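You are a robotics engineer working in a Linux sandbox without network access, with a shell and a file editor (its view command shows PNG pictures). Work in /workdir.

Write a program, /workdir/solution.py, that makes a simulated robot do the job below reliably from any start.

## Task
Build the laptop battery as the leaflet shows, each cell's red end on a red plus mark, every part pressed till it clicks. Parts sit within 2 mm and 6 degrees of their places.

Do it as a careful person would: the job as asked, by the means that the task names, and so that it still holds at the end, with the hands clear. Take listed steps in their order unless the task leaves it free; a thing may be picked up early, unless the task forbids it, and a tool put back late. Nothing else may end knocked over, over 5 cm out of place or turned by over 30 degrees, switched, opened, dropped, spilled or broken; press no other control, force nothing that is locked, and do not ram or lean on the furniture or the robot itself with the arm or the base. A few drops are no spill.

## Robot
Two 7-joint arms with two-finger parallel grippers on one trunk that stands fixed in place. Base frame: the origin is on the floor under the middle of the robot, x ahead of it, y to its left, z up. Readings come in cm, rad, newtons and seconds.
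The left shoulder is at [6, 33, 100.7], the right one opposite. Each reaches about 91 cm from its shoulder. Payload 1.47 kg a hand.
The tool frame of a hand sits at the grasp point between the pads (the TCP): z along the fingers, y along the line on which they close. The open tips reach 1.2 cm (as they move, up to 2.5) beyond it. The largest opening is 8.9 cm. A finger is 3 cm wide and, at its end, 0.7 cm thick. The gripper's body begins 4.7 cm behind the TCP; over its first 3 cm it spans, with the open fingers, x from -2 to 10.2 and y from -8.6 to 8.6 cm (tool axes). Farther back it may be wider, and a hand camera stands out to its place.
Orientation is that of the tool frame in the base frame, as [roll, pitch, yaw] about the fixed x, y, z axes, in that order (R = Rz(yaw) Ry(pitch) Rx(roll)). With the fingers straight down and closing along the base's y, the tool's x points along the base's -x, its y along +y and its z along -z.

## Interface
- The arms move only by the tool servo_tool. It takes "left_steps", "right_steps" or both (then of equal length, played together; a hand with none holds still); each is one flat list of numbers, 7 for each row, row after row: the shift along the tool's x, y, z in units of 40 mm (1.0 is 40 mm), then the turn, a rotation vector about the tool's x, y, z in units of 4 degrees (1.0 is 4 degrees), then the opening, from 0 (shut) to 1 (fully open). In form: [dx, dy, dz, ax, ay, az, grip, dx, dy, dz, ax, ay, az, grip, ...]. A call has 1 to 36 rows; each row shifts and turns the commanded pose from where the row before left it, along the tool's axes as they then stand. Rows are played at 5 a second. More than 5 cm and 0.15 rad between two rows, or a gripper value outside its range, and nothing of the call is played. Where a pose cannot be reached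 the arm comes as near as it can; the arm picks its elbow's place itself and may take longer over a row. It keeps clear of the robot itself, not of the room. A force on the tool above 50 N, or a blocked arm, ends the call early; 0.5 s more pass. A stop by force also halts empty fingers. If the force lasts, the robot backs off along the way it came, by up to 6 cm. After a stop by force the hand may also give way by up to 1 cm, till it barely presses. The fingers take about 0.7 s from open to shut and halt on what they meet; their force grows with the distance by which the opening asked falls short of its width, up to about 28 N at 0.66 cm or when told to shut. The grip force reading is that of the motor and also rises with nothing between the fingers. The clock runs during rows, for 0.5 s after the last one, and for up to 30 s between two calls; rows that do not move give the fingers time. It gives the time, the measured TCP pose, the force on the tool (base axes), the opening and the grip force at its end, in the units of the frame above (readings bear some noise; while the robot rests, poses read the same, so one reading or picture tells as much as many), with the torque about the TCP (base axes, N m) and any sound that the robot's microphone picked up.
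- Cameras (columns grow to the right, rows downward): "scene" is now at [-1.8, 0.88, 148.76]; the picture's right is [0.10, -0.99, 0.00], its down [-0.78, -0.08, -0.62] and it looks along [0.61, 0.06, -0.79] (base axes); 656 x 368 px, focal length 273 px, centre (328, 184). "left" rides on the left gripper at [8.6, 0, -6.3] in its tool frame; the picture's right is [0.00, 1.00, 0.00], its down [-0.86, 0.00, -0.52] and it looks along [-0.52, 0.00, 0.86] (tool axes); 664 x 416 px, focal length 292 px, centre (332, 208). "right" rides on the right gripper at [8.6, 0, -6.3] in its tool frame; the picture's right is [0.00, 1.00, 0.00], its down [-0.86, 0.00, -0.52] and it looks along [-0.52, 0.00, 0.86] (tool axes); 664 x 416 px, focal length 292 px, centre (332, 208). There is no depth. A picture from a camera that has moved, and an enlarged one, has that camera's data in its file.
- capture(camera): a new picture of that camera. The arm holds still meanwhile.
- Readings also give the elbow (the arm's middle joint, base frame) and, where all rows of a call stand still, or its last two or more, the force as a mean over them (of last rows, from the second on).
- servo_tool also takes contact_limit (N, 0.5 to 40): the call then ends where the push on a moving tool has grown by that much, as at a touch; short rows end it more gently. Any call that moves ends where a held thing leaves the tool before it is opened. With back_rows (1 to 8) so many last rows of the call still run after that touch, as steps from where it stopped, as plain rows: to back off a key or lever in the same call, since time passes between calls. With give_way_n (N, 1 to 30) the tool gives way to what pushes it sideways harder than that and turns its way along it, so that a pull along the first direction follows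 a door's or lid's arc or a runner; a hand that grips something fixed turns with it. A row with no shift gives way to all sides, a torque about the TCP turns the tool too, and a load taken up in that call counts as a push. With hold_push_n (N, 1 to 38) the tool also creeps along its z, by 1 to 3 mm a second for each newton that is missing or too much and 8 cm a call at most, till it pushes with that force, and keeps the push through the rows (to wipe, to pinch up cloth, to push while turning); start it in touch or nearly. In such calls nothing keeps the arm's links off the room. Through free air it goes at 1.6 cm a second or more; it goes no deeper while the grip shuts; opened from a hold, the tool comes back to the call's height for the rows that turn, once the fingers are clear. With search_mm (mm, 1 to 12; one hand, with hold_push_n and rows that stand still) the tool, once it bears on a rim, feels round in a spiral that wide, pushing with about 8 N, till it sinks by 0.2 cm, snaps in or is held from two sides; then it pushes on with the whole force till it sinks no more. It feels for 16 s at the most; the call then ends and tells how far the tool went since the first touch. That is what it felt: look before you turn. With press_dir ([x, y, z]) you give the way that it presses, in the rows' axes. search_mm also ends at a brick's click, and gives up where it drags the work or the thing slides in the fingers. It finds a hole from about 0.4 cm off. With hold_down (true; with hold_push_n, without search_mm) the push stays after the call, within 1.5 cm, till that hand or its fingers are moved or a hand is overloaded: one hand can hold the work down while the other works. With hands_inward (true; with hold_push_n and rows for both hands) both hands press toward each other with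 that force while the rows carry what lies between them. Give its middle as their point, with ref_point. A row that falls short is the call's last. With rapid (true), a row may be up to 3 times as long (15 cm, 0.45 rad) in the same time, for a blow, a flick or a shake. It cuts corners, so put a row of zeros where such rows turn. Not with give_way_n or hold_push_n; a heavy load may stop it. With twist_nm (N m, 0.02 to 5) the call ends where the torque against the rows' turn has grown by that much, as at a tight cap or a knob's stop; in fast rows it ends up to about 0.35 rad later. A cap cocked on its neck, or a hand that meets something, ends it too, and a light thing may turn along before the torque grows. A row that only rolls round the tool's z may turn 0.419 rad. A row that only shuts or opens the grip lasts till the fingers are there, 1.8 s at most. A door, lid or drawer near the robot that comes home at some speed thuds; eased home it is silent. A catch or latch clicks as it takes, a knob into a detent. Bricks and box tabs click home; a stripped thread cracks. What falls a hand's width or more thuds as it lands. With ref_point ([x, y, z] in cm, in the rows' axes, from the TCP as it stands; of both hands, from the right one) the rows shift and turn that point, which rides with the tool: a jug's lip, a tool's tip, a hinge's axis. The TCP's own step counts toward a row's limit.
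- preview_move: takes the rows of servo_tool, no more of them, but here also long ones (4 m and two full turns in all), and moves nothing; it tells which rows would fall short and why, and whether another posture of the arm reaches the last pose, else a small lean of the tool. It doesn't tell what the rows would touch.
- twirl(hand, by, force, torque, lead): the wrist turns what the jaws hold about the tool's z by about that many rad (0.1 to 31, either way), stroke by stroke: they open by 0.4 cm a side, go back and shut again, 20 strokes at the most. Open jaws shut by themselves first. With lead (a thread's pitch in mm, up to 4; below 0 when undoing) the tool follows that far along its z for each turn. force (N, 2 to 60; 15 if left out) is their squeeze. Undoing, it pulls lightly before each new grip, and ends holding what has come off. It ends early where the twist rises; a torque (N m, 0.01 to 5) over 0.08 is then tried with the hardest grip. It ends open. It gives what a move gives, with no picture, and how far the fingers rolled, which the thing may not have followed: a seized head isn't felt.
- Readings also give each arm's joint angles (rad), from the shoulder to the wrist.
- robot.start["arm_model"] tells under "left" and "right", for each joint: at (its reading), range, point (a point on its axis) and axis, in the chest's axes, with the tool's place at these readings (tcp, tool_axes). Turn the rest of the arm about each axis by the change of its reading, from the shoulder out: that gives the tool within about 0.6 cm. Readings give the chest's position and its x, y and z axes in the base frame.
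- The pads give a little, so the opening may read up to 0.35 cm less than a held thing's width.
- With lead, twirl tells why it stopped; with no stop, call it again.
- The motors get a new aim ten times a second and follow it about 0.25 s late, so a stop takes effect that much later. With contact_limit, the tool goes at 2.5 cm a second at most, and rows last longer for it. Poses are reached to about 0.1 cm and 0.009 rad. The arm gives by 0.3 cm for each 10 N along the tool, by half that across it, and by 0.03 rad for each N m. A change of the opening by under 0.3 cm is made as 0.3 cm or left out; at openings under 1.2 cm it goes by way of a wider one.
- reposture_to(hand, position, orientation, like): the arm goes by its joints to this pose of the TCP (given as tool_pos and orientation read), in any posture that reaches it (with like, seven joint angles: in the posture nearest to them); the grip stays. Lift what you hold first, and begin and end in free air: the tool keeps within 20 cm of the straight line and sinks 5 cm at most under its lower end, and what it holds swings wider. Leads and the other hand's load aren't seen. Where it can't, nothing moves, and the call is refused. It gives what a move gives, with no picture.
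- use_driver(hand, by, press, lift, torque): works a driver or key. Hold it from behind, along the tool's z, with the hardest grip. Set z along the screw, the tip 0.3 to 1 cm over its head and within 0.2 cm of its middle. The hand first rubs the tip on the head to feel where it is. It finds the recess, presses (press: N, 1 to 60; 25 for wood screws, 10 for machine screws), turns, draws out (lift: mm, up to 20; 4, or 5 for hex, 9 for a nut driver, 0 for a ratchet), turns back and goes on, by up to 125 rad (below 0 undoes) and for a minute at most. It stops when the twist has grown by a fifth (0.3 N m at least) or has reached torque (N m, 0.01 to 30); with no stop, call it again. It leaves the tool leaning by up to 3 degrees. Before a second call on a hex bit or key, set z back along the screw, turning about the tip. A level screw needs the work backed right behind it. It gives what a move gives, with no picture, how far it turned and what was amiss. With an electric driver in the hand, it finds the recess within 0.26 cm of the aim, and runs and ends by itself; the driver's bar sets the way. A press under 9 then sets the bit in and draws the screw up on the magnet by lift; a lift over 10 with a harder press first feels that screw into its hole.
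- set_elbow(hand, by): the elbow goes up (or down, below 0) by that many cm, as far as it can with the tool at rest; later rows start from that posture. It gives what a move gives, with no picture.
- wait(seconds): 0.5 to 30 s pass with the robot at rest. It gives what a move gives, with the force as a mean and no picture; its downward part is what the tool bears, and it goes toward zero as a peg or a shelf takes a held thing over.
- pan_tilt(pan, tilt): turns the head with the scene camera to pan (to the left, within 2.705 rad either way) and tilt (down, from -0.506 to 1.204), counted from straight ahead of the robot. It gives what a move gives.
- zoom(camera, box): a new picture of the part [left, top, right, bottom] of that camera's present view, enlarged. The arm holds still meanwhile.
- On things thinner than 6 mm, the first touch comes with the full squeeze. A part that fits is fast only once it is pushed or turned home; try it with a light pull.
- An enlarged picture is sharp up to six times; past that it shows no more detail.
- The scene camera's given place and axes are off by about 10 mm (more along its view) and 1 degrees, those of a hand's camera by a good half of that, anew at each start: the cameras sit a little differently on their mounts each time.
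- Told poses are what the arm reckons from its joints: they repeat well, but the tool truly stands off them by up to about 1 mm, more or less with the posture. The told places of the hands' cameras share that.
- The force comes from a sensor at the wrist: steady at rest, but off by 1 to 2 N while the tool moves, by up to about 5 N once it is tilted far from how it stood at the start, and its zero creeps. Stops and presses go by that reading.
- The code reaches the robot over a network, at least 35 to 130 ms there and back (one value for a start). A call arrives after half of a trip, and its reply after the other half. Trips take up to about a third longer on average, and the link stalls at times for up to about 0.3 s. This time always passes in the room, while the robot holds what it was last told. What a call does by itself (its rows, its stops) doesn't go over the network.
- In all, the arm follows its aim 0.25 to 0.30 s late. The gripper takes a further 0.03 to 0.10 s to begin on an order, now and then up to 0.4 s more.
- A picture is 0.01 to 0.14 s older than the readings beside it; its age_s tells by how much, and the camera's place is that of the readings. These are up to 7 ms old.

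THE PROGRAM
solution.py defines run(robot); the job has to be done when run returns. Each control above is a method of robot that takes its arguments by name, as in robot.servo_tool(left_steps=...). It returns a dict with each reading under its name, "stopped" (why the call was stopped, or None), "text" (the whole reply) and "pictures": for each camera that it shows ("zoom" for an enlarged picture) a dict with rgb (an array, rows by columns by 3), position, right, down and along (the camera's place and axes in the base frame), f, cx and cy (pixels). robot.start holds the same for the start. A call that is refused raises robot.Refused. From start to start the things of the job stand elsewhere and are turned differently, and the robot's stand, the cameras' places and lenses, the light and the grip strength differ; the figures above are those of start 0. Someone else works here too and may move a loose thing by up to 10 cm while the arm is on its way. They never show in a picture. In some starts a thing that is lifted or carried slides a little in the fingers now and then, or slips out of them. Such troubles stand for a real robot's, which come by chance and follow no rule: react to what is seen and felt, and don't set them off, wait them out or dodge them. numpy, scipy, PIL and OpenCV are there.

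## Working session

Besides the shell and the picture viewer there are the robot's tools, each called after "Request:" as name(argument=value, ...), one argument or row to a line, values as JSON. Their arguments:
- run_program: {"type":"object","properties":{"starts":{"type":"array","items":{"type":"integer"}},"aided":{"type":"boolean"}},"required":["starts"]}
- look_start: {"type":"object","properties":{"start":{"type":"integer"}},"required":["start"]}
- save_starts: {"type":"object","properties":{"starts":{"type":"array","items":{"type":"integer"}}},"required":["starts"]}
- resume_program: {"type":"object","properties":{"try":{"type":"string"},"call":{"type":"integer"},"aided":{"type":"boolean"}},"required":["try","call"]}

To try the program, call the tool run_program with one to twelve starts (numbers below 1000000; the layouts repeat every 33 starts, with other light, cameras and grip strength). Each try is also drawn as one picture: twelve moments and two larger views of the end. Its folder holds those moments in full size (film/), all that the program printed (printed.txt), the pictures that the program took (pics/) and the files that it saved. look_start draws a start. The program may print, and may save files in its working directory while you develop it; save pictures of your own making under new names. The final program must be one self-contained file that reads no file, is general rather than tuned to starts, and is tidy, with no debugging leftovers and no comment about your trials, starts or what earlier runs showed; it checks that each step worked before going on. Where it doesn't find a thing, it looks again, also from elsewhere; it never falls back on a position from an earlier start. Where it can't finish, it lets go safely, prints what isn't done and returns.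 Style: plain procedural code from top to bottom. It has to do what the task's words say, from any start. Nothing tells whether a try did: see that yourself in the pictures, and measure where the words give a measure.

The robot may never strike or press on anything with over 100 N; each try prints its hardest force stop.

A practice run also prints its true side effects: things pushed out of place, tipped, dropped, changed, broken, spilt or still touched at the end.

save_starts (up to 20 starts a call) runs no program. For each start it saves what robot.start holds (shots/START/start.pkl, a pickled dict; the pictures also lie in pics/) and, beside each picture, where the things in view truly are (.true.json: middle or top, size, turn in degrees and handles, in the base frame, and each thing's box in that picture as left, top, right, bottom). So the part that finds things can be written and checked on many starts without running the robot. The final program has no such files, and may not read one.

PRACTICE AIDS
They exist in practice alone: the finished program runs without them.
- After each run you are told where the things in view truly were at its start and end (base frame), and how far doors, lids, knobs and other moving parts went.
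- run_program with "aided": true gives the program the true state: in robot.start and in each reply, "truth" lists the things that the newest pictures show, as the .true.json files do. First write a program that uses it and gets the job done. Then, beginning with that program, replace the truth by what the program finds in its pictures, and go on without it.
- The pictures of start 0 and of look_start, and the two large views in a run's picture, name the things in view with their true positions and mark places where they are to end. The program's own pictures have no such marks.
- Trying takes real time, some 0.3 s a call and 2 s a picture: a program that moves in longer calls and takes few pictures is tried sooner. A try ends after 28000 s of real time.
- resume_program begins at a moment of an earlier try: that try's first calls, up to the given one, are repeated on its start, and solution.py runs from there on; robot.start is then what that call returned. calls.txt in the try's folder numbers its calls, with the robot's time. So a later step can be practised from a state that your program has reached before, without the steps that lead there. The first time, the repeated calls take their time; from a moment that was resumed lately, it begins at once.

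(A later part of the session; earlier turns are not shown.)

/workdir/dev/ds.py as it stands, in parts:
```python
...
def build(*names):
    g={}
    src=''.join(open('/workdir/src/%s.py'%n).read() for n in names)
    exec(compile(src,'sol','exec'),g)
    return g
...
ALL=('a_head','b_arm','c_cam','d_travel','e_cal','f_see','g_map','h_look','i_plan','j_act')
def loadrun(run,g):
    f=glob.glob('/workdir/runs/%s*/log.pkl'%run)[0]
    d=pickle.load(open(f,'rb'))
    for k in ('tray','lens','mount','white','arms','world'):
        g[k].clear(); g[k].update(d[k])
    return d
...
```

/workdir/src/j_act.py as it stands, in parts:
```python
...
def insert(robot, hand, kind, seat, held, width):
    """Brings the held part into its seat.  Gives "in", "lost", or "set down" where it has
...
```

```bash
cd /workdir; for s in 6 8; do echo == $s; cut -c1-170 runs/016_start$s/printed.txt; done
```

```text
== 6
[  87] prepared {'left': [61.5, -2.99, 74.77], 'right': [61.42, -2.95, 74.75]}
[ 107] SURVEY False ce ce fo li ce bo ce ce ce bl fo fo 
[ 107] == step 0 board call 75
[ 120] examine right board [52.0, -1.2, 75.8] v7 ERR [-0.05, 0.05, 0.02] yaw 0 tilt 0/1 sh 0.70
[ 120]  plan right w1.6 gap0.6 lean1 roll1 tip[1.4, -0.0, -0.27]
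[ 133]  pick ok sh 0.77 shift [0.0, 0.01, -0.0] open 1.6 None
[ 136]  held v8 [-0.05, -0.0, -0.03] [0.0, 0.3, -0.1] sh 0.95/0.95 ERR [0.0, 0.09, -0.08] yaw 0 tilt 0/0 off [-0.01, 0.06, -0.05]
[ 142]   feel True over seat 0.10 [0.2, 0.4, 0.4]
[ 149]   press clicked [[-2.0, -1.0, 12.0], [-3.0, -1.0, 14.0], [-2.0, -1.0, 13.0]]
[ 152]  insert in
[ 162]  check v10 True [0.01, -0.06, 0.07] [0.9, 0.0, 0.1] sh 0.72 ERR [-0.13, 0.04, 0.02] yaw 0 tilt 0/1
[ 162] == step 1 block call 118
[ 174] examine right block [46.2, -8.5, 75.5] v15 ERR [-0.1, 0.06, -0.0] yaw 0 tilt 0/2 sh 0.97
[ 174]  plan right w1.6 gap0.6 lean2 roll2 tip[0.0, -0.0, 0.33]
[ 191]  pick ok sh 0.99 shift [0.04, -0.04, -0.0] open 1.6 None
[ 193]  held v16 [-0.04, 0.01, 0.01] [0.0, 0.1, 0.0] sh 0.95/0.95 ERR [-0.07, 0.0, -0.03] yaw 0 tilt 2/0 off [-0.02, 0.04, -0.03]
[ 198]   feel True over seat 0.13 [0.0, 0.1, 0.8]
[ 202]  insert in
[ 209]   feel True over seat 0.12 [-0.1, 0.0, 0.9]
[ 217]   press clicked [[-3.0, -1.0, 14.0], [-3.0, -1.0, 16.0], [-4.0, -2.0, 18.0]]
[ 229]  check v18 True [-0.04, 0.03, 0.05] [-1.8, -0.1, -0.2] sh 0.95 ERR [-0.14, 0.08, -0.0] yaw -0 tilt 0/2
[ 229] == step 2 cell call 170
[ 238] examine right cell [46.0, -14.6, 75.6] v22 ERR [-0.11, 0.08, 0.08] yaw -0 tilt 9/0 sh 0.86
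[ 238]  plan right w1.8 gap0.6 lean0 roll0 tip[-0.0, -0.0, -0.35]
[ 251]  pick ok sh 0.85 shift [0.06, -0.01, 0.0] open 1.8 None
[ 255]  held v23 [-0.07, -0.04, 0.04] [-0.0, -0.3, 0.0] sh 0.75/0.75 ERR [-0.03, 0.01, 0.04] yaw 0 tilt 7/0 off [-0.05, 0.08, 0.03]
[ 261]   feel True over seat 0.68 [0.2, 0.2, 0.5]
[ 264]  insert in
[ 270]   feel True over seat 0.55 [0.0, -0.1, 0.7]
[ 276]   press clicked [[0.0, 0.0, 5.0], [-0.0, -0.0, 6.0], [-0.0, -0.0, 6.0]]
[ 288]  check v25 True [-0.03, -0.04, 0.17] [0.0, 0.4, -0.2] sh 0.71 ERR [-0.12, 0.08, 0.08] yaw -0 tilt 2/0
[ 288] == step 3 cell call 215
[ 304] examine left cell [52.7, 29.5, 75.6] v29 ERR [-0.03, 0.02, -0.03] yaw 0 tilt 9/0 sh 0.86
[ 304]  plan left w1.8 gap0.6 lean0 roll0 tip[-0.0, -0.0, -0.35]
[ 322]  pick ok sh 0.86 shift [0.06, 0.02, 0.0] open 1.8 None
[ 327]  held v30 [0.05, 0.06, 0.02] [-0.0, -0.2, -0.1] sh 0.61/0.61 ERR [0.05, -0.04, -0.06] yaw 0 tilt 9/0 off [0.08, -0.06, -0.02]
[ 333]   feel True over seat 0.54 [0.8, 0.2, 0.4]
[ 336]  insert in
[ 342]   feel True over seat 0.54 [-0.1, 0.5, 0.8]
[ 348]   press clicked [[-0.0, 1.0, 8.0], [0.0, -0.0, 6.0], [-1.0, -0.0, 6.0]]
[ 361]  check v32 True [0.0, -0.06, 0.1] [0.0, 0.2, -0.1] sh 0.68 ERR [-0.06, 0.01, 0.02] yaw -0 tilt 12/0
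[ 361] == step 4 cell call 261
[ 375] examine right cell [53.5, -27.3, 75.6] v36 ERR [-0.12, 0.08, 0.02] yaw -0 tilt 9/0 sh 0.82
[ 375]  plan right w1.8 gap0.6 lean0 roll0 tip[0.0, -0.0, -0.35]
[ 388]  pick ok sh 0.87 shift [0.01, -0.01, 0.0] open 1.8 None
[ 394]  held v37 [-0.12, -0.08, 0.05] [0.0, -0.3, 0.0] sh 0.68/0.68 ERR [-0.05, -0.03, 0.05] yaw 0 tilt 9/0 off [-0.08, 0.07, -0.04]
[ 400]   feel True over seat 0.66 [0.5, 0.2, -0.3]
[ 403]  insert in
[ 408]   feel True over seat 0.55 [0.0, -0.2, 0.8]
[ 414]   press clicked [[-1.0, -0.0, 7.0], [0.0, 0.0, 6.0], [-1.0, -0.0, 6.0]]
[ 426]  check v39 True [-0.01, -0.06, 0.26] [0.0, 0.2, 0.3] sh 0.72 ERR [-0.14, 0.06, 0.17] yaw 0 tilt 2/0
[ 426] == step 5 cell call 306
[ 439] examine left cell [46.8, 0.8, 75.6] v43 ERR [0.05, -0.02, -0.03] yaw -0 tilt 9/0 sh 0.83
[ 439]  plan left w1.8 gap0.6 lean0 roll0 tip[0.0, -0.0, -0.35]
[ 453]  pick ok sh 0.87 shift [0.0, 0.01, -0.0] open 1.8 None
[ 455]  held v44 [0.04, 0.02, 0.08] [0.0, -0.4, 0.0] sh 0.72/0.72 ERR [0.01, -0.04, 0.01] yaw 0 tilt 9/1 off [0.03, -0.07, -0.0]
[ 460]   feel True over seat 0.59 [0.6, 0.2, -0.4]
[ 464]  insert in
[ 470]   feel True over seat 0.54 [0.3, 0.2, 0.8]
[ 476]   press clicked [[0.0, 0.0, 6.0], [0.0, 0.0, 6.0], [0.0, 0.0, 6.0]]
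[ 490]  check v46 True [-0.06, -0.07, 0.12] [0.0, 0.3, 0.1] sh 0.71 ERR [-0.08, 0.06, 0.14] yaw 0 tilt 16/0
[ 490] == step 6 cell call 352
[ 502] examine right cell [70.5, -26.8, 75.6] v50 ERR [-0.04, 0.04, 0.0] yaw -0 tilt 9/0 sh 0.85
[ 502]  plan right w1.8 gap0.6 lean0 roll0 tip[-0.0, -0.0, -0.35]
[ 516]  pick ok sh 0.86 shift [-0.01, -0.01, 0.0] open 1.8 None
[ 520]  held v51 [-0.05, -0.04, -0.05] [0.0, 0.0, 0.0] sh 0.64/0.64 ERR [-0.02, 0.09, -0.04] yaw 0 tilt 8/0 off [-0.05, 0.09, -0.05]
[ 525]   feel True over seat 0.96 [-0.1, -0.2, -0.2]
[ 534]   round ['the right tool went since the first touch: [0.03, 0.06, -0.21]'] [0.6, 0.2, 0.7]
[ 537]  insert in
[ 543]   feel True over seat 0.27 [-0.1, -0.1, 0.7]
[ 547]   press clicked [[0.0, -0.0, 4.0], [-0.0, -0.0, 6.0], [-0.0, -0.0, 6.0]]
[ 559]  check v53 True [-0.04, -0.02, 0.19] [0.0, 0.3, 1.5] sh 0.71 ERR [-0.1, 0.09, 0.09] yaw 1 tilt 3/0
[ 559] == step 7 cell call 396
[ 574] examine left cell [80.4, 20.3, 74.9] v57 ERR [-0.06, 0.04, -0.04] yaw -0 tilt 68/0 sh 0.87
[ 574]  plan left w6.5 gap0.6 lean7 roll0 tip[0.0, 0.84, -0.49]
[ 586]  pick ok sh 0.85 shift [0.03, -0.02, 0.0] open 6.49 None
[ 600]  insert SET DOWN
[ 612] examine right cell [47.4, -3.0, 75.8] v61 ERR [-0.11, -0.0, -0.01] yaw -0 tilt 59/0 sh 0.85
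[ 612]  plan right w1.8 gap0.6 lean0 roll0 tip[-0.0, -0.0, -0.35]
[ 625]  pick ok sh 0.87 shift [0.02, 0.01, 0.0] open 1.8 None
[ 627]  held v62 [-0.01, -0.03, -0.0] [0.0, -0.0, 0.1] sh 0.63/0.63 ERR [-0.01, 0.16, -0.1] yaw -0 tilt 61/0 off [-0.04, 0.05, -0.02]
[ 633]   feel True over seat 0.53 [0.8, 0.1, 0.0]
[ 636]  insert in
[ 642]   feel True over seat 0.55 [-0.1, -0.3, 1.2]
[ 648]   press clicked [[-0.0, -0.0, 6.0], [-0.0, -0.0, 6.0], [0.0, -0.0, 6.0]]
[ 660]  check v64 True [0.0, -0.02, 0.05] [0.0, 0.3, -0.2] sh 0.71 ERR [-0.09, 0.04, 0.06] yaw -0 tilt 76/0
[ 660] == step 8 lid call 465
[ 674] examine right lid [71.7, -3.0, 75.4] v68 ERR [-0.07, 0.1, -0.01] yaw 0 tilt 0/1 sh 0.89
[ 674]  plan right w2.0 gap0.6 lean7 roll-1 tip[-0.02, -0.0, 0.96]
[ 691]  pick ok sh 0.93 shift [0.03, 0.05, 0.0] open 2.01 None
[ 694]  held v69 [-0.07, 0.0, -0.09] [-0.1, -0.1, 0.1] sh 0.92/0.92 ERR [-0.08, 0.11, 0.07] yaw 0 tilt 1/0 off [0.01, 0.08, -0.05]
[ 698]   feel True over seat 0.69 [-0.2, -0.2, 0.5]
[ 716]   round ['the right tool went since the first touch: [0.01, 0.06, -0.13]'] [0.4, -4.4, 9.1]
[ 726]   press clicked [[-4.0, -3.0, 23.0], [-3.0, -2.0, 23.0], [-3.0, -2.0, 24.0]]
[ 730]  insert in
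[ 740]  check v71 True [-0.04, 0.0, -0.02] [1.1, -0.0, -0.3] sh 0.82 ERR [-0.09, 0.08, -0.06] yaw -0 tilt 0/1
[ 740] == step 9 foot call 511
[ 756] examine left foot [55.1, 9.3, 75.3] v76 ERR [0.03, 0.01, -0.02] yaw -1 tilt 0/1 sh 0.88
[ 756]  plan left w1.6 gap0.6 lean1 roll1 tip[0.0, -0.0, -0.12]
[ 771]  pick ok sh 0.90 shift [0.01, -0.03, 0.0] open 1.56 None
[ 774]  held v77 [0.06, 0.07, 0.09] [0.0, -0.1, 0.0] sh 0.79/0.79 ERR [0.07, -0.05, -0.09] yaw 0 tilt 2/0 off [0.07, -0.09, 0.02]
[ 780]   feel True over seat 0.08 [0.6, 0.0, 1.0]
[ 789]   press clicked [[-2.0, 2.0, 14.0], [-3.0, 2.0, 16.0], [-2.0, 1.0, 16.0]]
[ 793]  insert in
[ 804]  check v79 True [-0.06, -0.02, -0.06] [0.5, 0.1, 0.3] sh 0.85 ERR [-0.03, -0.03, -0.03] yaw 0 tilt 0/1
[ 804] == step 10 foot call 559
[ 821] examine right foot [55.6, -8.7, 75.3] v84 ERR [-0.06, 0.07, 0.03] yaw -0 tilt 0/0 sh 0.93
[ 821]  plan right w2.4 gap0.3 lean0 roll0 tip[0.0, -0.5, -0.12]
[ 842]  pick ok sh 0.95 shift [-0.05, -0.01, -0.0] open 2.35 None
[ 844]  held v85 [-0.08, 0.01, -0.0] [-0.2, 0.1, -0.1] sh 0.84/0.84 ERR [-0.08, 0.03, 0.0] yaw 1 tilt 0/0 off [-0.02, 0.09, -0.05]
[ 850]   feel True over seat 0.09 [0.2, -0.7, 1.0]
[ 859]   press clicked [[-3.0, -1.0, 14.0], [-4.0, -1.0, 16.0], [-4.0, -2.0, 17.0]]
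[ 862]  insert in
[ 875]  check v87 True [0.02, -0.1, -0.02] [0.0, 0.2, -0.5] sh 0.91 ERR [-0.07, 0.03, -0.02] yaw 1 tilt 0/0
The battery is built.
real 1575 s, cpu 63 {'reposture_to': [108.0, 473.0], 'servo_tool': [397.0, 938.0], 'capture': [17.0, 18.0], 'zoom': [86.0, 85.0]}
== 8
[  82] prepared {'left': [61.43, -2.96, 74.72], 'right': [61.52, -3.04, 74.91]}
[ 103] SURVEY False fo ce ce ce li ce fo bo ce ce bl 
[ 103] == step 0 board call 75
[ 116] examine right board [51.9, -0.8, 76.0] v7 ERR [-0.02, -0.02, 0.11] yaw 0 tilt 0/1 sh 0.66
[ 116]  plan right w1.6 gap0.6 lean1 roll-1 tip[1.4, -0.0, -0.27]
[ 129]  pick ok sh 0.77 shift [-0.04, 0.02, -0.0] open 1.59 None
[ 131]  held v8 [0.03, -0.06, 0.03] [-0.1, 0.0, 0.0] sh 0.94/0.94 ERR [-0.04, -0.07, 0.14] yaw -0 tilt 2/0 off [0.01, -0.05, -0.02]
[ 136]   feel True over seat 0.94 [-0.2, 0.0, 0.1]
[ 143]   round ['the right tool went since the first touch: [-0.31, -0.01, -0.8]'] [0.1, -0.2, 2.4]
[ 150]   press clicked [[-1.0, -1.0, 12.0], [-2.0, -2.0, 13.0], [-3.0, -2.0, 15.0]]
[ 154]  insert in
[ 164]  check v10 True [-0.04, -0.08, 0.07] [1.2, 0.2, 0.2] sh 0.73 ERR [-0.06, -0.01, 0.18] yaw 0 tilt 0/1
[ 164] == step 1 block call 119
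[ 176] examine right block [42.2, -11.9, 74.9] v15 ERR [0.02, 0.01, 0.14] yaw 0 tilt 23/24 sh 0.74
[ 176]  plan right w1.6 gap0.6 lean24 roll-9 tip[-0.0, -0.0, 0.33]
[ 192]  pick ok sh 1.00 shift [-0.11, 0.01, -0.07] open 1.59 None
[ 198]  held v16 [0.02, -0.05, 0.0] [-0.0, 0.0, -0.0] sh 0.99/0.99 ERR [-0.05, -0.07, 0.11] yaw 0 tilt 0/0 off [-0.0, -0.03, -0.02]
[ 203]   feel True over seat 0.95 [0.0, -0.2, 0.6]
[ 209]   round ['the right tool went since the first touch: [-0.28, -0.47, -0.9]'] [-0.1, -0.7, 1.9]
[ 213]  insert in
[ 220]   feel True over seat -0.03 [0.1, -0.3, 0.3]
[ 227]   press clicked [[-2.0, -0.0, 12.0], [-2.0, -1.0, 14.0], [-2.0, -1.0, 16.0]]
[ 239]  check v18 True [-0.08, 0.01, 0.05] [-2.2, 0.0, 0.1] sh 0.91 ERR [-0.08, 0.04, 0.16] yaw 0 tilt 0/2
[ 239] == step 2 cell call 170
[ 251] examine right cell [45.4, -21.0, 75.8] v22 ERR [-0.01, -0.03, -0.04] yaw 0 tilt 9/0 sh 0.83
[ 251]  plan right w1.8 gap0.6 lean0 roll0 tip[0.0, -0.0, -0.35]
[ 268]  pick ok sh 0.87 shift [0.04, -0.0, 0.0] open 1.81 None
[ 275]  held v23 [-0.01, -0.06, 0.08] [0.0, 0.1, -0.0] sh 0.73/0.73 ERR [-0.03, -0.04, 0.04] yaw -0 tilt 9/0 off [-0.01, -0.02, -0.06]
[ 281]   feel True over seat 0.52 [-0.1, 0.1, 0.4]
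[ 284]  insert in
[ 290]   feel True over seat 0.54 [0.2, 0.3, 0.5]
[ 296]   press clicked [[-1.0, -1.0, 8.0], [-0.0, 0.0, 6.0], [-0.0, 0.0, 6.0]]
[ 308]  check v25 True [0.0, 0.01, 0.26] [0.0, -0.5, -1.1] sh 0.72 ERR [-0.06, -0.05, 0.32] yaw -1 tilt 19/0
[ 308] == step 3 cell call 215
[ 317] examine right cell [48.2, -25.3, 75.8] v29 ERR [0.04, -0.02, 0.26] yaw 0 tilt 9/0 sh 0.77
[ 317]  plan right w1.8 gap0.6 lean0 roll0 tip[-0.0, -0.0, -0.35]
[ 331]  pick ok sh 0.81 shift [0.05, -0.08, -0.0] open 1.84 None
[ 334]  held v30 [0.03, -0.05, 0.0] [0.0, 0.0, -0.1] sh 0.65/0.65 ERR [-0.04, -0.08, 0.26] yaw -0 tilt 16/0 off [-0.01, -0.03, -0.01]
[ 340]   feel True over seat 0.69 [0.5, -0.4, -0.2]
[ 343]  insert in
[ 349]   feel True over seat 0.52 [0.6, -0.3, 0.9]
[ 356]   press clicked [[-0.0, 1.0, 6.0], [-0.0, 0.0, 6.0], [-0.0, -0.0, 6.0]]
[ 367]  check v32 True [-0.05, 0.03, 0.08] [0.0, -1.1, -1.2] sh 0.70 ERR [-0.05, -0.0, 0.24] yaw -1 tilt 2/1
[ 367] == step 4 cell call 260
[ 376] examine right cell [47.7, 2.2, 75.8] v36 ERR [-0.09, 0.01, 0.17] yaw 0 tilt 9/0 sh 0.84
[ 376]  plan right w1.8 gap0.6 lean0 roll0 tip[0.0, -0.0, -0.35]
[ 389]  pick ok sh 0.87 shift [0.05, 0.02, -0.0] open 1.81 None
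[ 394]  held v37 [0.08, -0.04, 0.03] [0.0, 0.1, 0.0] sh 0.62/0.62 ERR [-0.03, -0.03, 0.09] yaw 0 tilt 9/0 off [0.01, -0.06, 0.01]
[ 399]   feel True over seat 0.62 [0.5, -0.4, -0.3]
[ 403]  insert in
[ 408]   feel True over seat 0.54 [-0.3, -0.7, 0.2]
[ 415]   press clicked [[-0.0, -0.0, 6.0], [-0.0, -0.0, 6.0], [-0.0, -0.0, 6.0]]
[ 427]  check v39 True [-0.05, 0.0, 0.12] [0.0, -0.5, -0.5] sh 0.73 ERR [-0.09, 0.0, 0.28] yaw -1 tilt 17/0
[ 427] == step 5 cell call 305
[ 440] examine left cell [55.4, 25.9, 75.8] v43 ERR [-0.08, 0.04, -0.1] yaw 0 tilt 9/0 sh 0.88
[ 440]  plan left w1.8 gap0.6 lean0 roll0 tip[0.0, 0.0, -0.35]
[ 453]  pick ok sh 0.86 shift [0.01, -0.01, 0.0] open 1.81 None
[ 457]  held v44 [0.03, -0.07, -0.03] [-0.0, -0.0, 0.0] sh 0.68/0.68 ERR [-0.04, 0.01, -0.16] yaw 0 tilt 9/0 off [-0.07, -0.01, -0.07]
[ 463]   feel True over seat 0.47 [0.1, 0.0, 0.0]
[ 466]  insert in
[ 472]   feel True over seat 0.58 [0.1, 0.0, 0.6]
[ 477]   press clicked [[-0.0, -0.0, 7.0], [0.0, -1.0, 5.0], [0.0, 0.0, 5.0]]
[ 491]  check v46 True [0.01, 0.02, 0.11] [0.0, 0.4, 0.3] sh 0.70 ERR [-0.05, 0.03, 0.08] yaw 0 tilt 5/0
[ 491] == step 6 cell call 350
[ 506] examine right cell [61.1, -30.3, 75.8] v50 ERR [-0.12, 0.08, 0.03] yaw -0 tilt 156/0 sh 0.76
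[ 506]  plan right w1.8 gap0.6 lean0 roll0 tip[0.0, 0.0, -0.35]
[ 520]  pick ok sh 0.72 shift [0.02, -0.08, 0.0] open 1.81 None
[ 523]  held v51 [0.08, 0.04, 0.01] [-0.0, -0.5, 0.1] sh 0.62/0.62 ERR [-0.05, -0.11, -0.03] yaw -0 tilt 154/0 off [0.01, -0.09, -0.02]
[ 528]   feel True over seat 0.46 [1.0, 0.4, -0.5]
[ 532]  insert in
[ 537]   feel True over seat 0.55 [0.5, 0.1, 0.5]
[ 543]   press clicked [[-1.0, -1.0, 7.0], [0.0, -0.0, 6.0], [-0.0, -1.0, 6.0]]
[ 556]  check v53 True [-0.08, -0.02, 0.24] [0.0, 0.7, -0.3] sh 0.72 ERR [-0.1, -0.06, 0.3] yaw -0 tilt 142/1
[ 556] == step 7 cell call 395
[ 569] examine left cell [67.9, 22.6, 75.8] v57 ERR [-0.06, 0.06, -0.11] yaw -0 tilt 9/0 sh 0.87
[ 569]  plan left w1.8 gap0.6 lean0 roll0 tip[0.0, -0.0, -0.35]
[ 583]  pick ok sh 0.86 shift [0.02, -0.01, 0.0] open 1.81 None
[ 586]  held v58 [0.02, -0.03, -0.01] [-0.0, -0.2, 0.0] sh 0.61/0.61 ERR [-0.09, 0.02, -0.14] yaw 0 tilt 9/0 off [-0.04, -0.0, -0.04]
[ 592]   feel True over seat 0.51 [0.1, 0.2, 0.7]
[ 595]  insert in
[ 601]   feel True over seat 0.57 [-0.1, 0.1, 0.7]
[ 608]   press clicked [[0.0, -0.0, 6.0], [0.0, 0.0, 6.0], [-1.0, 0.0, 6.0]]
[ 622]  check v60 True [-0.02, -0.04, 0.1] [0.0, -0.1, 0.1] sh 0.70 ERR [-0.11, 0.07, 0.07] yaw 0 tilt 3/0
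[ 622] == step 8 lid call 442
[ 637] examine right lid [71.2, -9.5, 75.6] v64 ERR [-0.01, -0.01, 0.14] yaw -0 tilt 0/2 sh 0.94
[ 637]  plan right w2.0 gap0.6 lean2 roll2 tip[0.0, 0.0, 0.76]
[ 650]  pick ok sh 0.92 shift [0.06, 0.04, 0.0] open 2.0 None
[ 655]  held v65 [0.05, 0.05, 0.04] [0.1, 0.0, -0.1] sh 0.96/0.96 ERR [-0.04, -0.0, 0.15] yaw -0 tilt 2/0 off [0.04, -0.03, -0.01]
[ 662]   feel True over seat 0.18 [0.5, 0.9, 0.2]
[ 674]   press clicked [[-3.0, -1.0, 19.0], [-4.0, -2.0, 21.0], [-4.0, -2.0, 22.0]]
[ 678]  insert in
[ 688]  check v67 True [0.0, -0.05, 0.1] [0.7, 0.1, 0.1] sh 0.86 ERR [-0.04, -0.05, 0.21] yaw 0 tilt 0/1
[ 688] == step 9 foot call 491
[ 700] examine right foot [73.1, -30.2, 75.5] v72 ERR [0.06, -0.05, 0.17] yaw -0 tilt 0/1 sh 0.76
[ 700]  plan right w1.6 gap0.6 lean1 roll1 tip[0.0, 0.0, -0.12]
[ 715]  pick ok sh 0.93 shift [-0.08, 0.0, 0.0] open 1.57 None
[ 718]  held v73 [-0.05, 0.02, 0.07] [0.0, -0.3, 0.0] sh 0.96/0.96 ERR [0.05, -0.09, 0.13] yaw -0 tilt 2/0 off [0.02, -0.01, -0.04]
[ 724]   feel True over seat 0.08 [-0.4, 0.3, 0.7]
[ 734]   press clicked [[-2.0, -2.0, 14.0], [-3.0, -2.0, 15.0], [-4.0, -2.0, 17.0]]
[ 738]  insert in
[ 748]  check v75 True [-0.0, -0.1, 0.08] [0.3, 0.1, 0.2] sh 0.88 ERR [-0.07, -0.04, 0.24] yaw 0 tilt 0/0
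[ 748] == step 10 foot call 539
[ 764] examine left foot [73.4, 5.7, 75.5] v80 ERR [-0.06, 0.04, -0.1] yaw 1 tilt 0/1 sh 0.91
[ 764]  plan left w1.6 gap0.6 lean8 roll0 tip[-0.51, 0.0, 0.08]
[ 780]  pick ok sh 0.91 shift [0.02, -0.01, 0.0] open 1.51 None
[ 782]  held v81 [-0.01, -0.06, -0.11] [0.0, -0.3, 0.0] sh 0.85/0.85 ERR [-0.02, 0.06, -0.24] yaw -0 tilt 1/0 off [-0.07, 0.04, -0.06]
[ 788]   feel True over seat -0.06 [-0.5, -0.3, 0.8]
[ 798]   press clicked [[-3.0, 2.0, 14.0], [-4.0, 2.0, 15.0], [-3.0, 3.0, 16.0]]
[ 802]  insert in
[ 813]  check v83 True [-0.03, -0.04, -0.08] [0.7, 0.8, 0.6] sh 0.81 ERR [-0.1, 0.07, -0.11] yaw 1 tilt 0/1
The battery is built.
real 1460 s, cpu 58 {'reposture_to': [101.0, 423.0], 'servo_tool': [389.0, 890.0], 'capture': [16.0, 15.0], 'zoom': [83.0, 76.0]}
```

```bash
cd /workdir; cut -c1-170 runs/016_start7/printed.txt; cat dev/show.py; cat dev/ds.py
```

```text
[  86] prepared {'left': [66.39, -2.89, 74.72], 'right': [66.54, -3.02, 74.75]}
[ 106] SURVEY False ce ce ce bl li ce fo bo ce ce fo 
[ 106] == step 0 board call 75
[ 118] examine right board [56.9, -1.0, 75.8] v7 ERR [0.06, -0.02, 0.06] yaw -0 tilt 0/0 sh 0.70
[ 118]  plan right w1.6 gap0.6 lean0 roll0 tip[1.4, -0.0, -0.27]
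[ 131]  pick ok sh 0.76 shift [-0.01, -0.02, -0.01] open 1.6 None
[ 134]  held v8 [0.08, 0.07, 0.08] [0.0, -0.1, 0.0] sh 0.93/0.93 ERR [0.01, -0.1, 0.03] yaw 0 tilt 1/0 off [0.07, -0.1, 0.05]
[ 139]   feel True over seat 0.28 [-0.5, -0.4, 0.6]
[ 149]   press clicked [[-4.0, -3.0, 14.0], [-3.0, -3.0, 16.0], [-4.0, -3.0, 17.0]]
[ 153]  insert in
[ 163]  check v10 True [-0.0, -0.06, -0.01] [1.4, 0.2, 0.1] sh 0.70 ERR [-0.02, -0.02, -0.06] yaw 0 tilt 0/1
[ 163] == step 1 block call 121
[ 175] examine right block [66.5, -18.8, 75.6] v15 ERR [0.04, -0.02, -0.02] yaw 0 tilt 0/1 sh 0.98
[ 175]  plan right w1.6 gap0.6 lean1 roll-0 tip[-0.0, 0.0, 0.33]
[ 189]  pick ok sh 0.99 shift [0.04, 0.0, 0.0] open 1.6 None
[ 192]  held v16 [-0.04, -0.0, 0.14] [-0.0, 0.1, -0.0] sh 0.93/0.93 ERR [0.04, -0.08, 0.09] yaw 0 tilt 3/0 off [0.04, -0.0, 0.04]
[ 198]   feel True over seat 0.26 [-0.1, -0.5, 0.7]
[ 202]  insert in
[ 208]   feel True over seat 0.15 [-0.2, 0.2, 0.2]
[ 217]   press clicked [[-3.0, -1.0, 14.0], [-3.0, -2.0, 16.0], [-3.0, -2.0, 16.0]]
[ 229]  check v18 True [-0.04, 0.04, 0.01] [-2.6, 0.3, 0.0] sh 0.91 ERR [0.08, 0.02, -0.04] yaw 0 tilt 0/3
[ 229] == step 2 cell call 173
[ 243] examine left cell [51.4, 11.8, 75.6] v22 ERR [-0.13, 0.09, -0.15] yaw 0 tilt 9/0 sh 0.85
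[ 243]  plan left w1.8 gap0.6 lean0 roll0 tip[0.0, -0.0, -0.35]
[ 257]  pick ok sh 0.85 shift [0.06, -0.05, 0.01] open 1.79 None
[ 260]  held v23 [0.02, -0.06, 0.03] [-0.0, -0.1, 0.1] sh 0.72/0.72 ERR [-0.08, 0.0, -0.1] yaw 0 tilt 9/0 off [-0.07, -0.01, -0.06]
[ 265]   feel True over seat 0.50 [0.1, -0.5, -0.4]
[ 269]  insert in
[ 274]   feel True over seat 0.54 [-0.2, 0.5, 0.8]
[ 281]   press clicked [[1.0, -0.0, 7.0], [0.0, -0.0, 5.0], [0.0, -0.0, 6.0]]
[ 294]  check v25 True [-0.02, -0.04, 0.11] [0.0, 0.2, -0.0] sh 0.69 ERR [-0.16, 0.13, -0.02] yaw 0 tilt 1/0
[ 294] == step 3 cell call 219
[ 311] examine right cell [58.6, -30.6, 75.6] v29 ERR [0.08, 0.01, 0.03] yaw 0 tilt 9/0 sh 0.87
[ 311]  plan right w1.8 gap0.6 lean0 roll0 tip[-0.0, -0.0, -0.35]
[ 321]  pick FAILED sh 0.00 shift [0.0, 0.0, 0.0] open 3.04 None
[ 325] examine right cell [58.6, -30.6, 75.7] v31 FAILED sh 0.38
[ 347] SURVEY False ce ce ce li ce fo ce fo 
[ 362] examine right cell [66.4, -32.9, 75.6] v38 ERR [0.08, 0.0, 0.02] yaw -0 tilt 169/0 sh 0.86
[ 362]  plan right w1.8 gap0.6 lean0 roll0 tip[-0.0, -0.0, -0.35]
[ 379]  pick ok sh 0.87 shift [-0.01, -0.03, -0.0] open 1.79 None
[ 386]  held v39 [0.1, 0.06, 0.07] [-0.0, -0.2, -0.1] sh 0.62/0.62 ERR [0.0, -0.01, -0.03] yaw 0 tilt 169/0 off [0.05, -0.09, 0.03]
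[ 392]   feel True over seat 0.61 [0.2, -0.2, 0.4]
[ 395]  insert in
[ 401]   feel True over seat 0.54 [-0.1, 0.0, 0.5]
[ 407]   press clicked [[-0.0, -1.0, 6.0], [-0.0, -1.0, 6.0], [-0.0, -1.0, 6.0]]
[ 419]  check v41 True [-0.04, -0.01, 0.12] [0.0, 0.6, 0.4] sh 0.67 ERR [0.03, -0.09, 0.02] yaw 0 tilt 176/1
[ 419] == step 4 cell call 298
[ 429] examine right cell [73.2, -30.0, 75.6] v45 ERR [0.06, -0.02, -0.02] yaw 1 tilt 9/0 sh 0.87
[ 429]  plan right w1.8 gap0.6 lean0 roll0 tip[0.0, -0.0, -0.35]
[ 443]  pick ok sh 0.86 shift [-0.02, 0.0, 0.0] open 1.79 None
[ 447]  held v46 [0.1, 0.03, 0.05] [-0.0, -0.1, -0.0] sh 0.65/0.65 ERR [0.07, -0.03, -0.05] yaw 0 tilt 8/0 off [0.03, -0.09, -0.01]
[ 453]   feel True over seat 0.57 [0.2, 0.2, 0.0]
[ 456]  insert in
[ 462]   feel True over seat 0.53 [-0.3, 0.1, 0.6]
[ 469]   press clicked [[-0.0, 0.0, 6.0], [0.0, 0.0, 6.0], [0.0, 0.0, 6.0]]
[ 480]  check v48 True [-0.02, 0.01, 0.13] [0.0, 0.0, 0.2] sh 0.68 ERR [0.04, -0.01, 0.03] yaw 0 tilt 14/0
[ 480] == step 5 cell call 343
[ 493] examine left cell [62.8, 15.1, 75.6] v52 ERR [-0.09, 0.09, -0.12] yaw -0 tilt 9/0 sh 0.85
[ 493]  plan left w1.8 gap0.6 lean0 roll0 tip[-0.0, -0.0, -0.35]
[ 507]  pick ok sh 0.84 shift [-0.0, 0.02, 0.0] open 1.79 None
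[ 511]  held v53 [0.09, -0.08, 0.05] [0.0, 0.2, 0.0] sh 0.67/0.67 ERR [-0.1, 0.03, -0.08] yaw -0 tilt 9/0 off [-0.1, -0.07, -0.04]
[ 517]   feel True over seat 0.57 [0.1, -0.4, -0.1]
[ 520]  insert in
[ 526]   feel True over seat 0.57 [-0.6, 0.3, 0.5]
[ 532]   press clicked [[-0.0, 0.0, 7.0], [-0.0, -1.0, 6.0], [-0.0, 0.0, 6.0]]
[ 546]  check v55 True [0.0, -0.05, 0.11] [0.0, 0.4, 0.0] sh 0.70 ERR [-0.17, 0.11, 0.08] yaw 0 tilt 18/0
[ 546] == step 6 cell call 389
[ 560] examine right cell [73.5, -19.6, 75.6] v59 ERR [0.02, 0.02, -0.02] yaw -0 tilt 9/0 sh 0.78
[ 560]  plan right w1.8 gap0.3 lean0 roll0 tip[0.0, -0.0, -0.33]
[ 577]  pick ok sh 0.87 shift [-0.0, -0.01, 0.0] open 1.79 None
[ 584]  held v60 [0.07, 0.07, 0.06] [-0.0, -0.1, -0.0] sh 0.62/0.62 ERR [0.1, 0.01, -0.04] yaw 0 tilt 7/0 off [0.05, -0.06, 0.03]
[ 590]   feel True over seat 0.61 [0.1, 0.2, -0.4]
[ 593]  insert in
[ 599]   feel True over seat 0.59 [-0.5, -0.2, 0.1]
[ 605]   press clicked [[-1.0, -0.0, 8.0], [-0.0, 0.0, 6.0], [-0.0, 0.0, 6.0]]
[ 617]  check v62 True [0.01, -0.06, 0.18] [0.0, 0.5, 0.2] sh 0.70 ERR [-0.02, -0.04, 0.08] yaw 0 tilt 10/1
[ 617] == step 7 cell call 435
[ 631] examine left cell [76.2, 27.9, 75.6] v66 ERR [-0.07, 0.13, -0.14] yaw 0 tilt 9/0 sh 0.82
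[ 631]  plan left w1.8 gap0.6 lean7 roll0 tip[0.02, -0.0, -0.15]
[ 644]  pick ok sh 0.80 shift [0.03, -0.01, 0.01] open 1.79 None
[ 646]  held v67 [0.07, -0.08, -0.03] [0.0, -0.1, 0.1] sh 0.63/0.63 ERR [-0.09, 0.04, -0.06] yaw 0 tilt 8/0 off [-0.11, -0.03, -0.04]
[ 652]   feel True over seat 0.55 [-0.3, -0.8, -0.2]
[ 655]  insert in
[ 676] SURVEY False fo li ce fo 
[ 688] examine right cell [64.8, -9.5, 76.0] v75 ERR [0.07, -0.07, 0.07] yaw 0 tilt 8/1 sh 0.65
[ 696]   feel True over seat 0.54 [-0.1, -0.1, 0.1]
[ 702]   press clicked [[-1.0, -1.0, 7.0], [-0.0, -1.0, 5.0], [-0.0, -1.0, 6.0]]
[ 714]  check v76 True [-0.06, -0.04, 0.26] [0.0, 0.2, 0.1] sh 0.70 ERR [-0.0, -0.07, 0.16] yaw 0 tilt 14/0
[ 714] == step 8 lid call 505
[ 728] examine right lid [76.8, -3.0, 75.4] v80 ERR [0.03, -0.02, 0.01] yaw 0 tilt 0/1 sh 0.88
[ 728]  plan right w2.0 gap0.6 lean28 roll1 tip[3.92, -0.0, 1.52]
[ 742]  pick ok sh 0.95 shift [-0.02, 0.0, 0.01] open 1.99 None
[ 744]  held v81 [0.05, 0.01, -0.11] [-0.3, -0.1, -0.1] sh 0.97/0.97 ERR [0.03, -0.07, 0.05] yaw 0 tilt 1/0 off [0.02, -0.07, -0.03]
[ 750]   feel True over seat 0.19 [-1.5, 0.3, 0.9]
[ 765]   press clicked [[-3.0, -1.0, 22.0], [-3.0, -1.0, 24.0], [-2.0, -0.0, 23.0]]
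[ 769]  insert in
[ 781]  check v83 True [-0.01, -0.05, 0.09] [0.7, 0.1, 0.0] sh 0.87 ERR [-0.01, -0.01, 0.04] yaw 0 tilt 0/1
[ 781] == step 9 foot call 556
[ 794] examine right foot [47.6, -15.0, 75.3] v88 ERR [0.05, -0.07, 0.02] yaw 0 tilt 30/30 sh 0.92
[ 794]  plan left w1.6 gap0.6 lean27 roll26 tip[0.01, 0.0, 0.08]
[ 815]  pick ok sh 0.94 shift [-0.25, 0.18, -0.03] open 1.56 None
[ 823]  held v89 [-0.01, -0.09, 0.01] [0.0, 0.6, -0.0] sh 0.72/0.72 ERR [-0.1, 0.32, -0.02] yaw 0 tilt 3/1 off [-0.09, 0.05, -0.04]
[ 828]   feel True over seat 0.23 [-1.1, 2.1, 0.9]
[ 838]   press clicked [[-1.0, 2.0, 13.0], [-2.0, 2.0, 15.0], [-2.0, 2.0, 15.0]]
[ 842]  insert in
[ 852]  check v91 True [0.01, -0.04, -0.08] [0.4, 0.1, 0.0] sh 0.87 ERR [-0.16, 0.1, -0.11] yaw 0 tilt 0/0
[ 852] == step 10 foot call 605
[ 865] examine left foot [76.2, 12.1, 75.3] v96 ERR [-0.09, 0.1, -0.12] yaw -0 tilt 0/0 sh 0.90
[ 865]  plan left w1.6 gap0.6 lean14 roll-0 tip[-0.07, 0.0, 0.27]
[ 881]  pick ok sh 0.94 shift [0.01, 0.02, 0.0] open 1.56 None
[ 883]  held v97 [0.1, -0.12, -0.13] [0.0, -0.2, 0.0] sh 0.60/0.60 ERR [-0.03, 0.12, -0.16] yaw 0 tilt 1/0 off [-0.15, -0.02, -0.03]
[ 889]   feel True over seat 0.03 [-0.8, 0.7, 0.8]
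[ 901]   press clicked [[-2.0, 1.0, 16.0], [-3.0, 2.0, 17.0], [-2.0, 2.0, 17.0]]
[ 905]  insert in
[ 916]  check v99 True [-0.0, -0.03, -0.1] [0.8, -0.4, -0.1] sh 0.82 ERR [-0.13, 0.11, -0.13] yaw -0 tilt 0/1
The battery is built.
real 1581 s, cpu 78 {'reposture_to': [120.0, 507.0], 'servo_tool': [422.0, 886.0], 'capture': [27.0, 27.0], 'zoom': [88.0, 87.0]}
import sys; sys.path.insert(0,'/workdir/dev')
from ds import *
g=build(*ALL); d=loadrun(sys.argv[1],g); ims=[]
for n in map(int,sys.argv[4:]):
    v=view(d,g,n); im=u8(v['rgb'],200,0.8).copy()
    if 'fit' in v: draw(g,v,v['kind'],v['fit'],im=im)
    cv2.putText(im,'%d %s %s %.2f'%(n,v['by'],v.get('kind',''),v.get('share',0)),(4,20),0,0.65,(255,0,0),2)
    ims.append(im)
sheet(ims,int(sys.argv[2]),scale=float(sys.argv[3]))
import pickle, numpy as np, glob, sys, cv2
sys.path.insert(0,'/workdir/dev')
def build(*names):
    g={}
    src=''.join(open('/workdir/src/%s.py'%n).read() for n in names)
    exec(compile(src,'sol','exec'),g)
    return g
def load(run,g):
    d=pickle.load(open('/workdir/runs/%s/log.pkl'%run,'rb'))
    for k in ('tray','lens','mount','white','arms'):
        g[k].clear(); g[k].update(d[k])
    for v in d['log']:
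        v['raw']=v['rgb']; v['rgb']=v['rgb'].astype(np.float32)/d['white'][v['hand']]
    return d
def u8(img,gain=190,gamma=1.0):
    return np.clip((np.maximum(img,0)**gamma)*gain,0,255).astype(np.uint8)
def save(name,img):
    cv2.imwrite('/workdir/pics/'+name,img[...,::-1])
RUNS=['009_start5']+['010_start%d'%s for s in (0,2,6,7,8,13,17)]
def draw(g,v,kind,P,col=(255,0,255),im=None):
    if im is None: im=u8(v['rgb']).copy()
    for c,p in g['SURFACES'][kind]:
        px=g['project'](v,g['apply'](P,p))-0.5
        cv2.polylines(im,[np.round(cv2.convexHull(px.astype(np.float32))*16).astype(np.int32)],True,col,1,cv2.LINE_AA,4)
    return im
def pairs(d):
    L=d['log']
    for a,b in zip(L,L[1:]):
        if isinstance(a['tag'],tuple) and a['tag'][0]=='top' and isinstance(b['tag'],tuple) and b['tag'][0]=='pre':
            t=a['tag'][1]; yield t['name'].split()[-1],t,a,b
ALL=('a_head','b_arm','c_cam','d_travel','e_cal','f_see','g_map','h_look','i_plan','j_act')
def loadrun(run,g):
    f=glob.glob('/workdir/runs/%s*/log.pkl'%run)[0]
    d=pickle.load(open(f,'rb'))
    for k in ('tray','lens','mount','white','arms','world'):
        g[k].clear(); g[k].update(d[k])
    return d
def view(d,g,n):
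    v=dict(d['views'][n]); v['rgb']=cv2.imdecode(v['rgb'],1).astype(np.float32)/d['white'][v['hand']]
    v['free']=g['finger_mask'](v,v['opening']); return v
def sheet(ims,cols,name='m.png',scale=1):
    ims=[cv2.resize(i,(int(664*scale),int(416*scale)),interpolation=cv2.INTER_AREA) for i in ims]
    while len(ims)%cols: ims.append(ims[0]*0)
    save(name,np.vstack([np.hstack(ims[i:i+cols]) for i in range(0,len(ims),cols)]))
```

```bash
cd /workdir; python3 dev/show.py 016_start5 2 1 21 31 104 103; head -c 1500 runs/016_start8/calls.txt; sed -n 90,104p runs/016_start8/calls.txt | cut -c1-400
```

```text
1 3.6 s reposture_to
2 7.1 s reposture_to
3 9.2 s reposture_to
4 10.0 s servo_tool
5 10.1 s capture
6 11.5 s reposture_to
7 12.3 s servo_tool
8 12.4 s zoom
9 13.8 s reposture_to
10 14.7 s servo_tool
11 14.7 s zoom
12 16.4 s reposture_to
13 17.3 s servo_tool
14 17.3 s zoom
15 19.5 s reposture_to
16 20.3 s servo_tool
17 20.4 s zoom
18 26.5 s reposture_to
19 27.3 s servo_tool
20 27.4 s zoom
21 29.4 s reposture_to
22 31.0 s servo_tool
23 31.1 s zoom
24 33.6 s reposture_to
25 34.4 s servo_tool
26 34.5 s zoom
27 36.4 s servo_tool
28 37.6 s reposture_to
29 38.7 s servo_tool
30 41.4 s servo_tool
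31 42.9 s servo_tool
32 44.6 s servo_tool
33 47.0 s reposture_to
34 49.3 s reposture_to
35 50.1 s servo_tool
36 50.1 s zoom
37 51.4 s reposture_to
38 52.2 s servo_tool
39 52.3 s zoom
40 53.9 s reposture_to
41 54.7 s servo_tool
42 54.7 s zoom
43 58.3 s reposture_to
44 59.1 s servo_tool
45 59.2 s zoom
46 62.0 s reposture_to
47 62.8 s servo_tool
48 62.9 s zoom
49 64.4 s reposture_to
50 65.3 s servo_tool
51 65.3 s zoom
52 71.6 s reposture_to
53 72.4 s servo_tool
54 72.5 s zoom
55 74.3 s servo_tool
56 75.7 s reposture_to
57 76.7 s servo_tool
58 79.3 s servo_tool
59 80.8 s servo_tool
60 82.4 s servo_tool
61 83.2 s servo_tool
62 85.9 s reposture_to
63 86.7 s servo_tool
64 86.8 s capture
65 90.9 s reposture_to
66 91.7 s servo_tool
67 91.8 s capture
68 95.2 s reposture_to
69 96.0 s servo_tool
70 97.9 s reposture_to
71 98.7 s servo_tool
72 98.7 s capture
73 102.2 s reposture_to
74 103.0 s servo_tool
7590 123.1 s servo_tool
91 126.5 s servo_tool
92 127.5 s servo_tool
93 129.2 s servo_tool
94 130.5 s reposture_to
95 131.3 s servo_tool
96 131.3 s zoom
97 133.0 s servo_tool
98 133.8 s servo_tool
99 136.1 s servo_tool
100 143.0 s servo_tool
101 143.8 s servo_tool
102 144.6 s servo_tool
103 145.4 s servo_tool
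104 146.2 s servo_tool
```

View /workdir/pics/m.png

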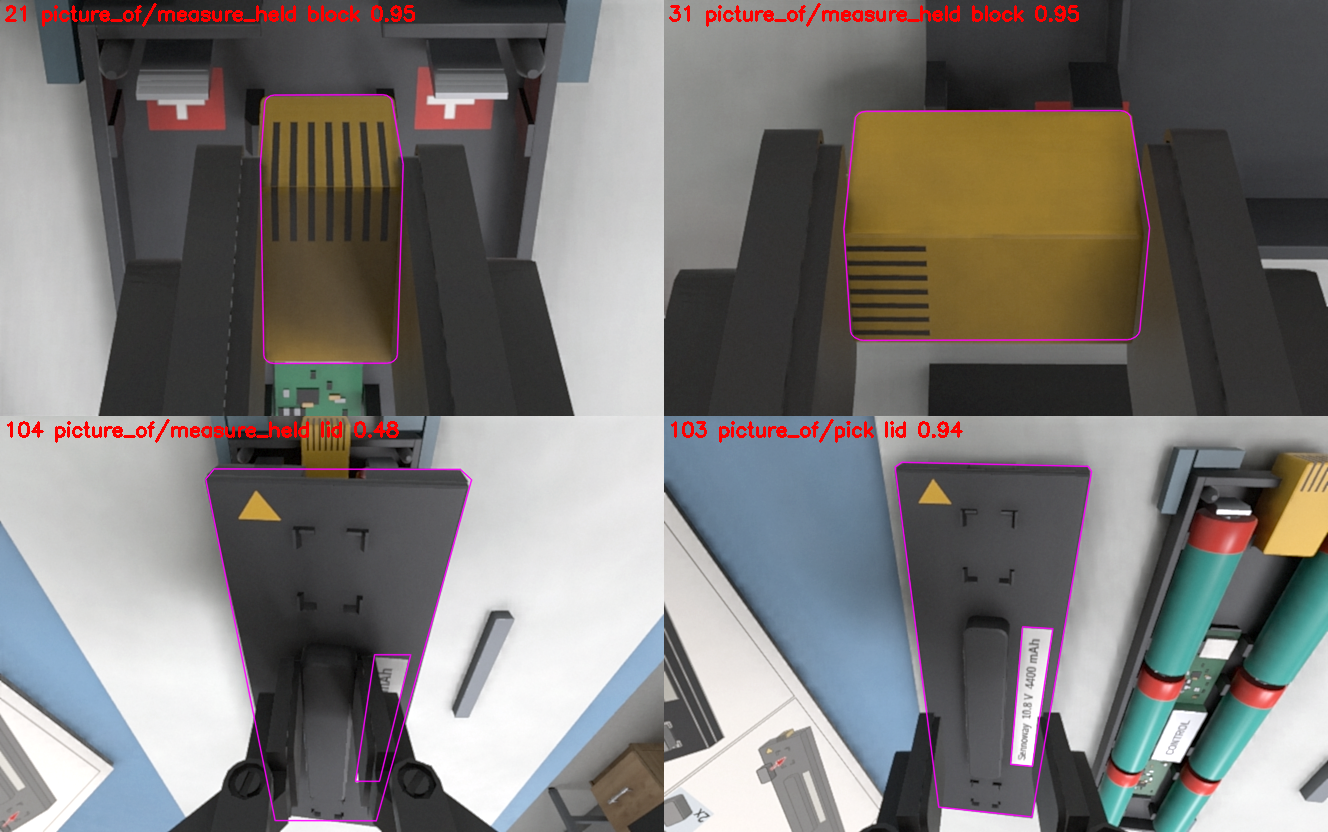

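```bash
cd /workdir; cat > /tmp/held.py <<'EOF'
import sys; sys.path.insert(0,'/workdir/dev')
from ds import *
from scipy.spatial.transform import Rotation
g=build(*ALL); R2=lambda v,n=2:np.round(np.asarray(v,float),n).tolist()
for run in sorted(glob.glob('/workdir/runs/01[2-9]*/log.pkl')):
    name=run.split('/')[-2]; d=loadrun(name,g)
    for n,v in enumerate(d['views']):
        if v['by'].endswith('measure_held') and v.get('kind') in sys.argv[1:]:
            kind=v['kind']
            T=[t for t in v['truth'] or [] if t['name'].split()[-1]==kind and 'work' not in t['name']]
            t=min(T,key=lambda t:np.linalg.norm(t['centre']-v['fit'][:3,3]))
            print(name,n,kind,t)
EOF
python3 /tmp/held.py block lid | cut -c1-420
```

```text
013_start0 15 block {'name': 'yellow contact block', 'centre': [61.5, -8.4, 78.9], 'size': [2.8, 1.6, 1.6], 'yaw': -90.0, 'tilt': 3, 'foot_top_z': [78.1, 79.8]}
013_start0 21 block {'name': 'yellow contact block', 'centre': [61.5, -8.5, 78.9], 'size': [2.8, 1.6, 1.6], 'yaw': -90.0, 'tilt': 2, 'foot_top_z': [78.1, 79.8]}
013_start0 27 block {'name': 'yellow contact block', 'centre': [61.5, -8.5, 79.0], 'size': [2.8, 1.6, 1.6], 'yaw': -90.0, 'tilt': 2, 'foot_top_z': [78.1, 79.8]}
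015_start0 12 block {'name': 'yellow contact block', 'centre': [61.5, -8.5, 78.8], 'size': [2.8, 1.6, 1.6], 'yaw': -90.0, 'tilt': 1, 'foot_top_z': [78.0, 79.6]}
015_start0 78 lid {'name': 'battery lid', 'centre': [61.6, 2.1, 79.9], 'size': [22.6, 6.8, 2.2], 'yaw': -90.0, 'tilt': 1, 'foot_top_z': [78.7, 81.2]}
016_start5 21 block {'name': 'yellow contact block', 'centre': [66.4, -13.3, 79.0], 'size': [2.8, 1.6, 1.6], 'yaw': -90.0, 'tilt': 1, 'foot_top_z': [78.2, 79.8]}
016_start5 31 block {'name': 'yellow contact block', 'centre': [66.6, -13.5, 78.8], 'size': [2.8, 1.6, 1.6], 'yaw': -89.0, 'tilt': 4, 'foot_top_z': [78.0, 79.7]}
016_start5 104 lid {'name': 'battery lid', 'centre': [66.3, -2.9, 80.0], 'size': [22.6, 6.8, 2.2], 'yaw': -90.0, 'tilt': 7, 'foot_top_z': [78.4, 81.6]}
016_start6 16 block {'name': 'yellow contact block', 'centre': [61.5, -13.4, 78.9], 'size': [2.8, 1.6, 1.6], 'yaw': -90.0, 'tilt': 2, 'foot_top_z': [78.1, 79.7]}
016_start6 69 lid {'name': 'battery lid', 'centre': [61.5, -3.0, 79.9], 'size': [22.6, 6.8, 2.2], 'yaw': -90.0, 'tilt': 1, 'foot_top_z': [78.7, 81.2]}
016_start7 16 block {'name': 'yellow contact block', 'centre': [66.5, -13.4, 78.9], 'size': [2.8, 1.6, 1.6], 'yaw': -90.0, 'tilt': 3, 'foot_top_z': [78.1, 79.8]}
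016_start7 81 lid {'name': 'battery lid', 'centre': [66.5, -3.0, 79.9], 'size': [22.6, 6.8, 2.2], 'yaw': -90.0, 'tilt': 1, 'foot_top_z': [78.7, 81.1]}
016_start8 16 block {'name': 'yellow contact block', 'centre': [61.5, -13.5, 78.9], 'size': [2.8, 1.6, 1.6], 'yaw': -90.0, 'tilt': 0, 'foot_top_z': [78.0, 79.7]}
016_start8 65 lid {'name': 'battery lid', 'centre': [61.6, -3.1, 80.1], 'size': [22.6, 6.8, 2.2], 'yaw': -90.0, 'tilt': 2, 'foot_top_z': [78.9, 81.4]}
```

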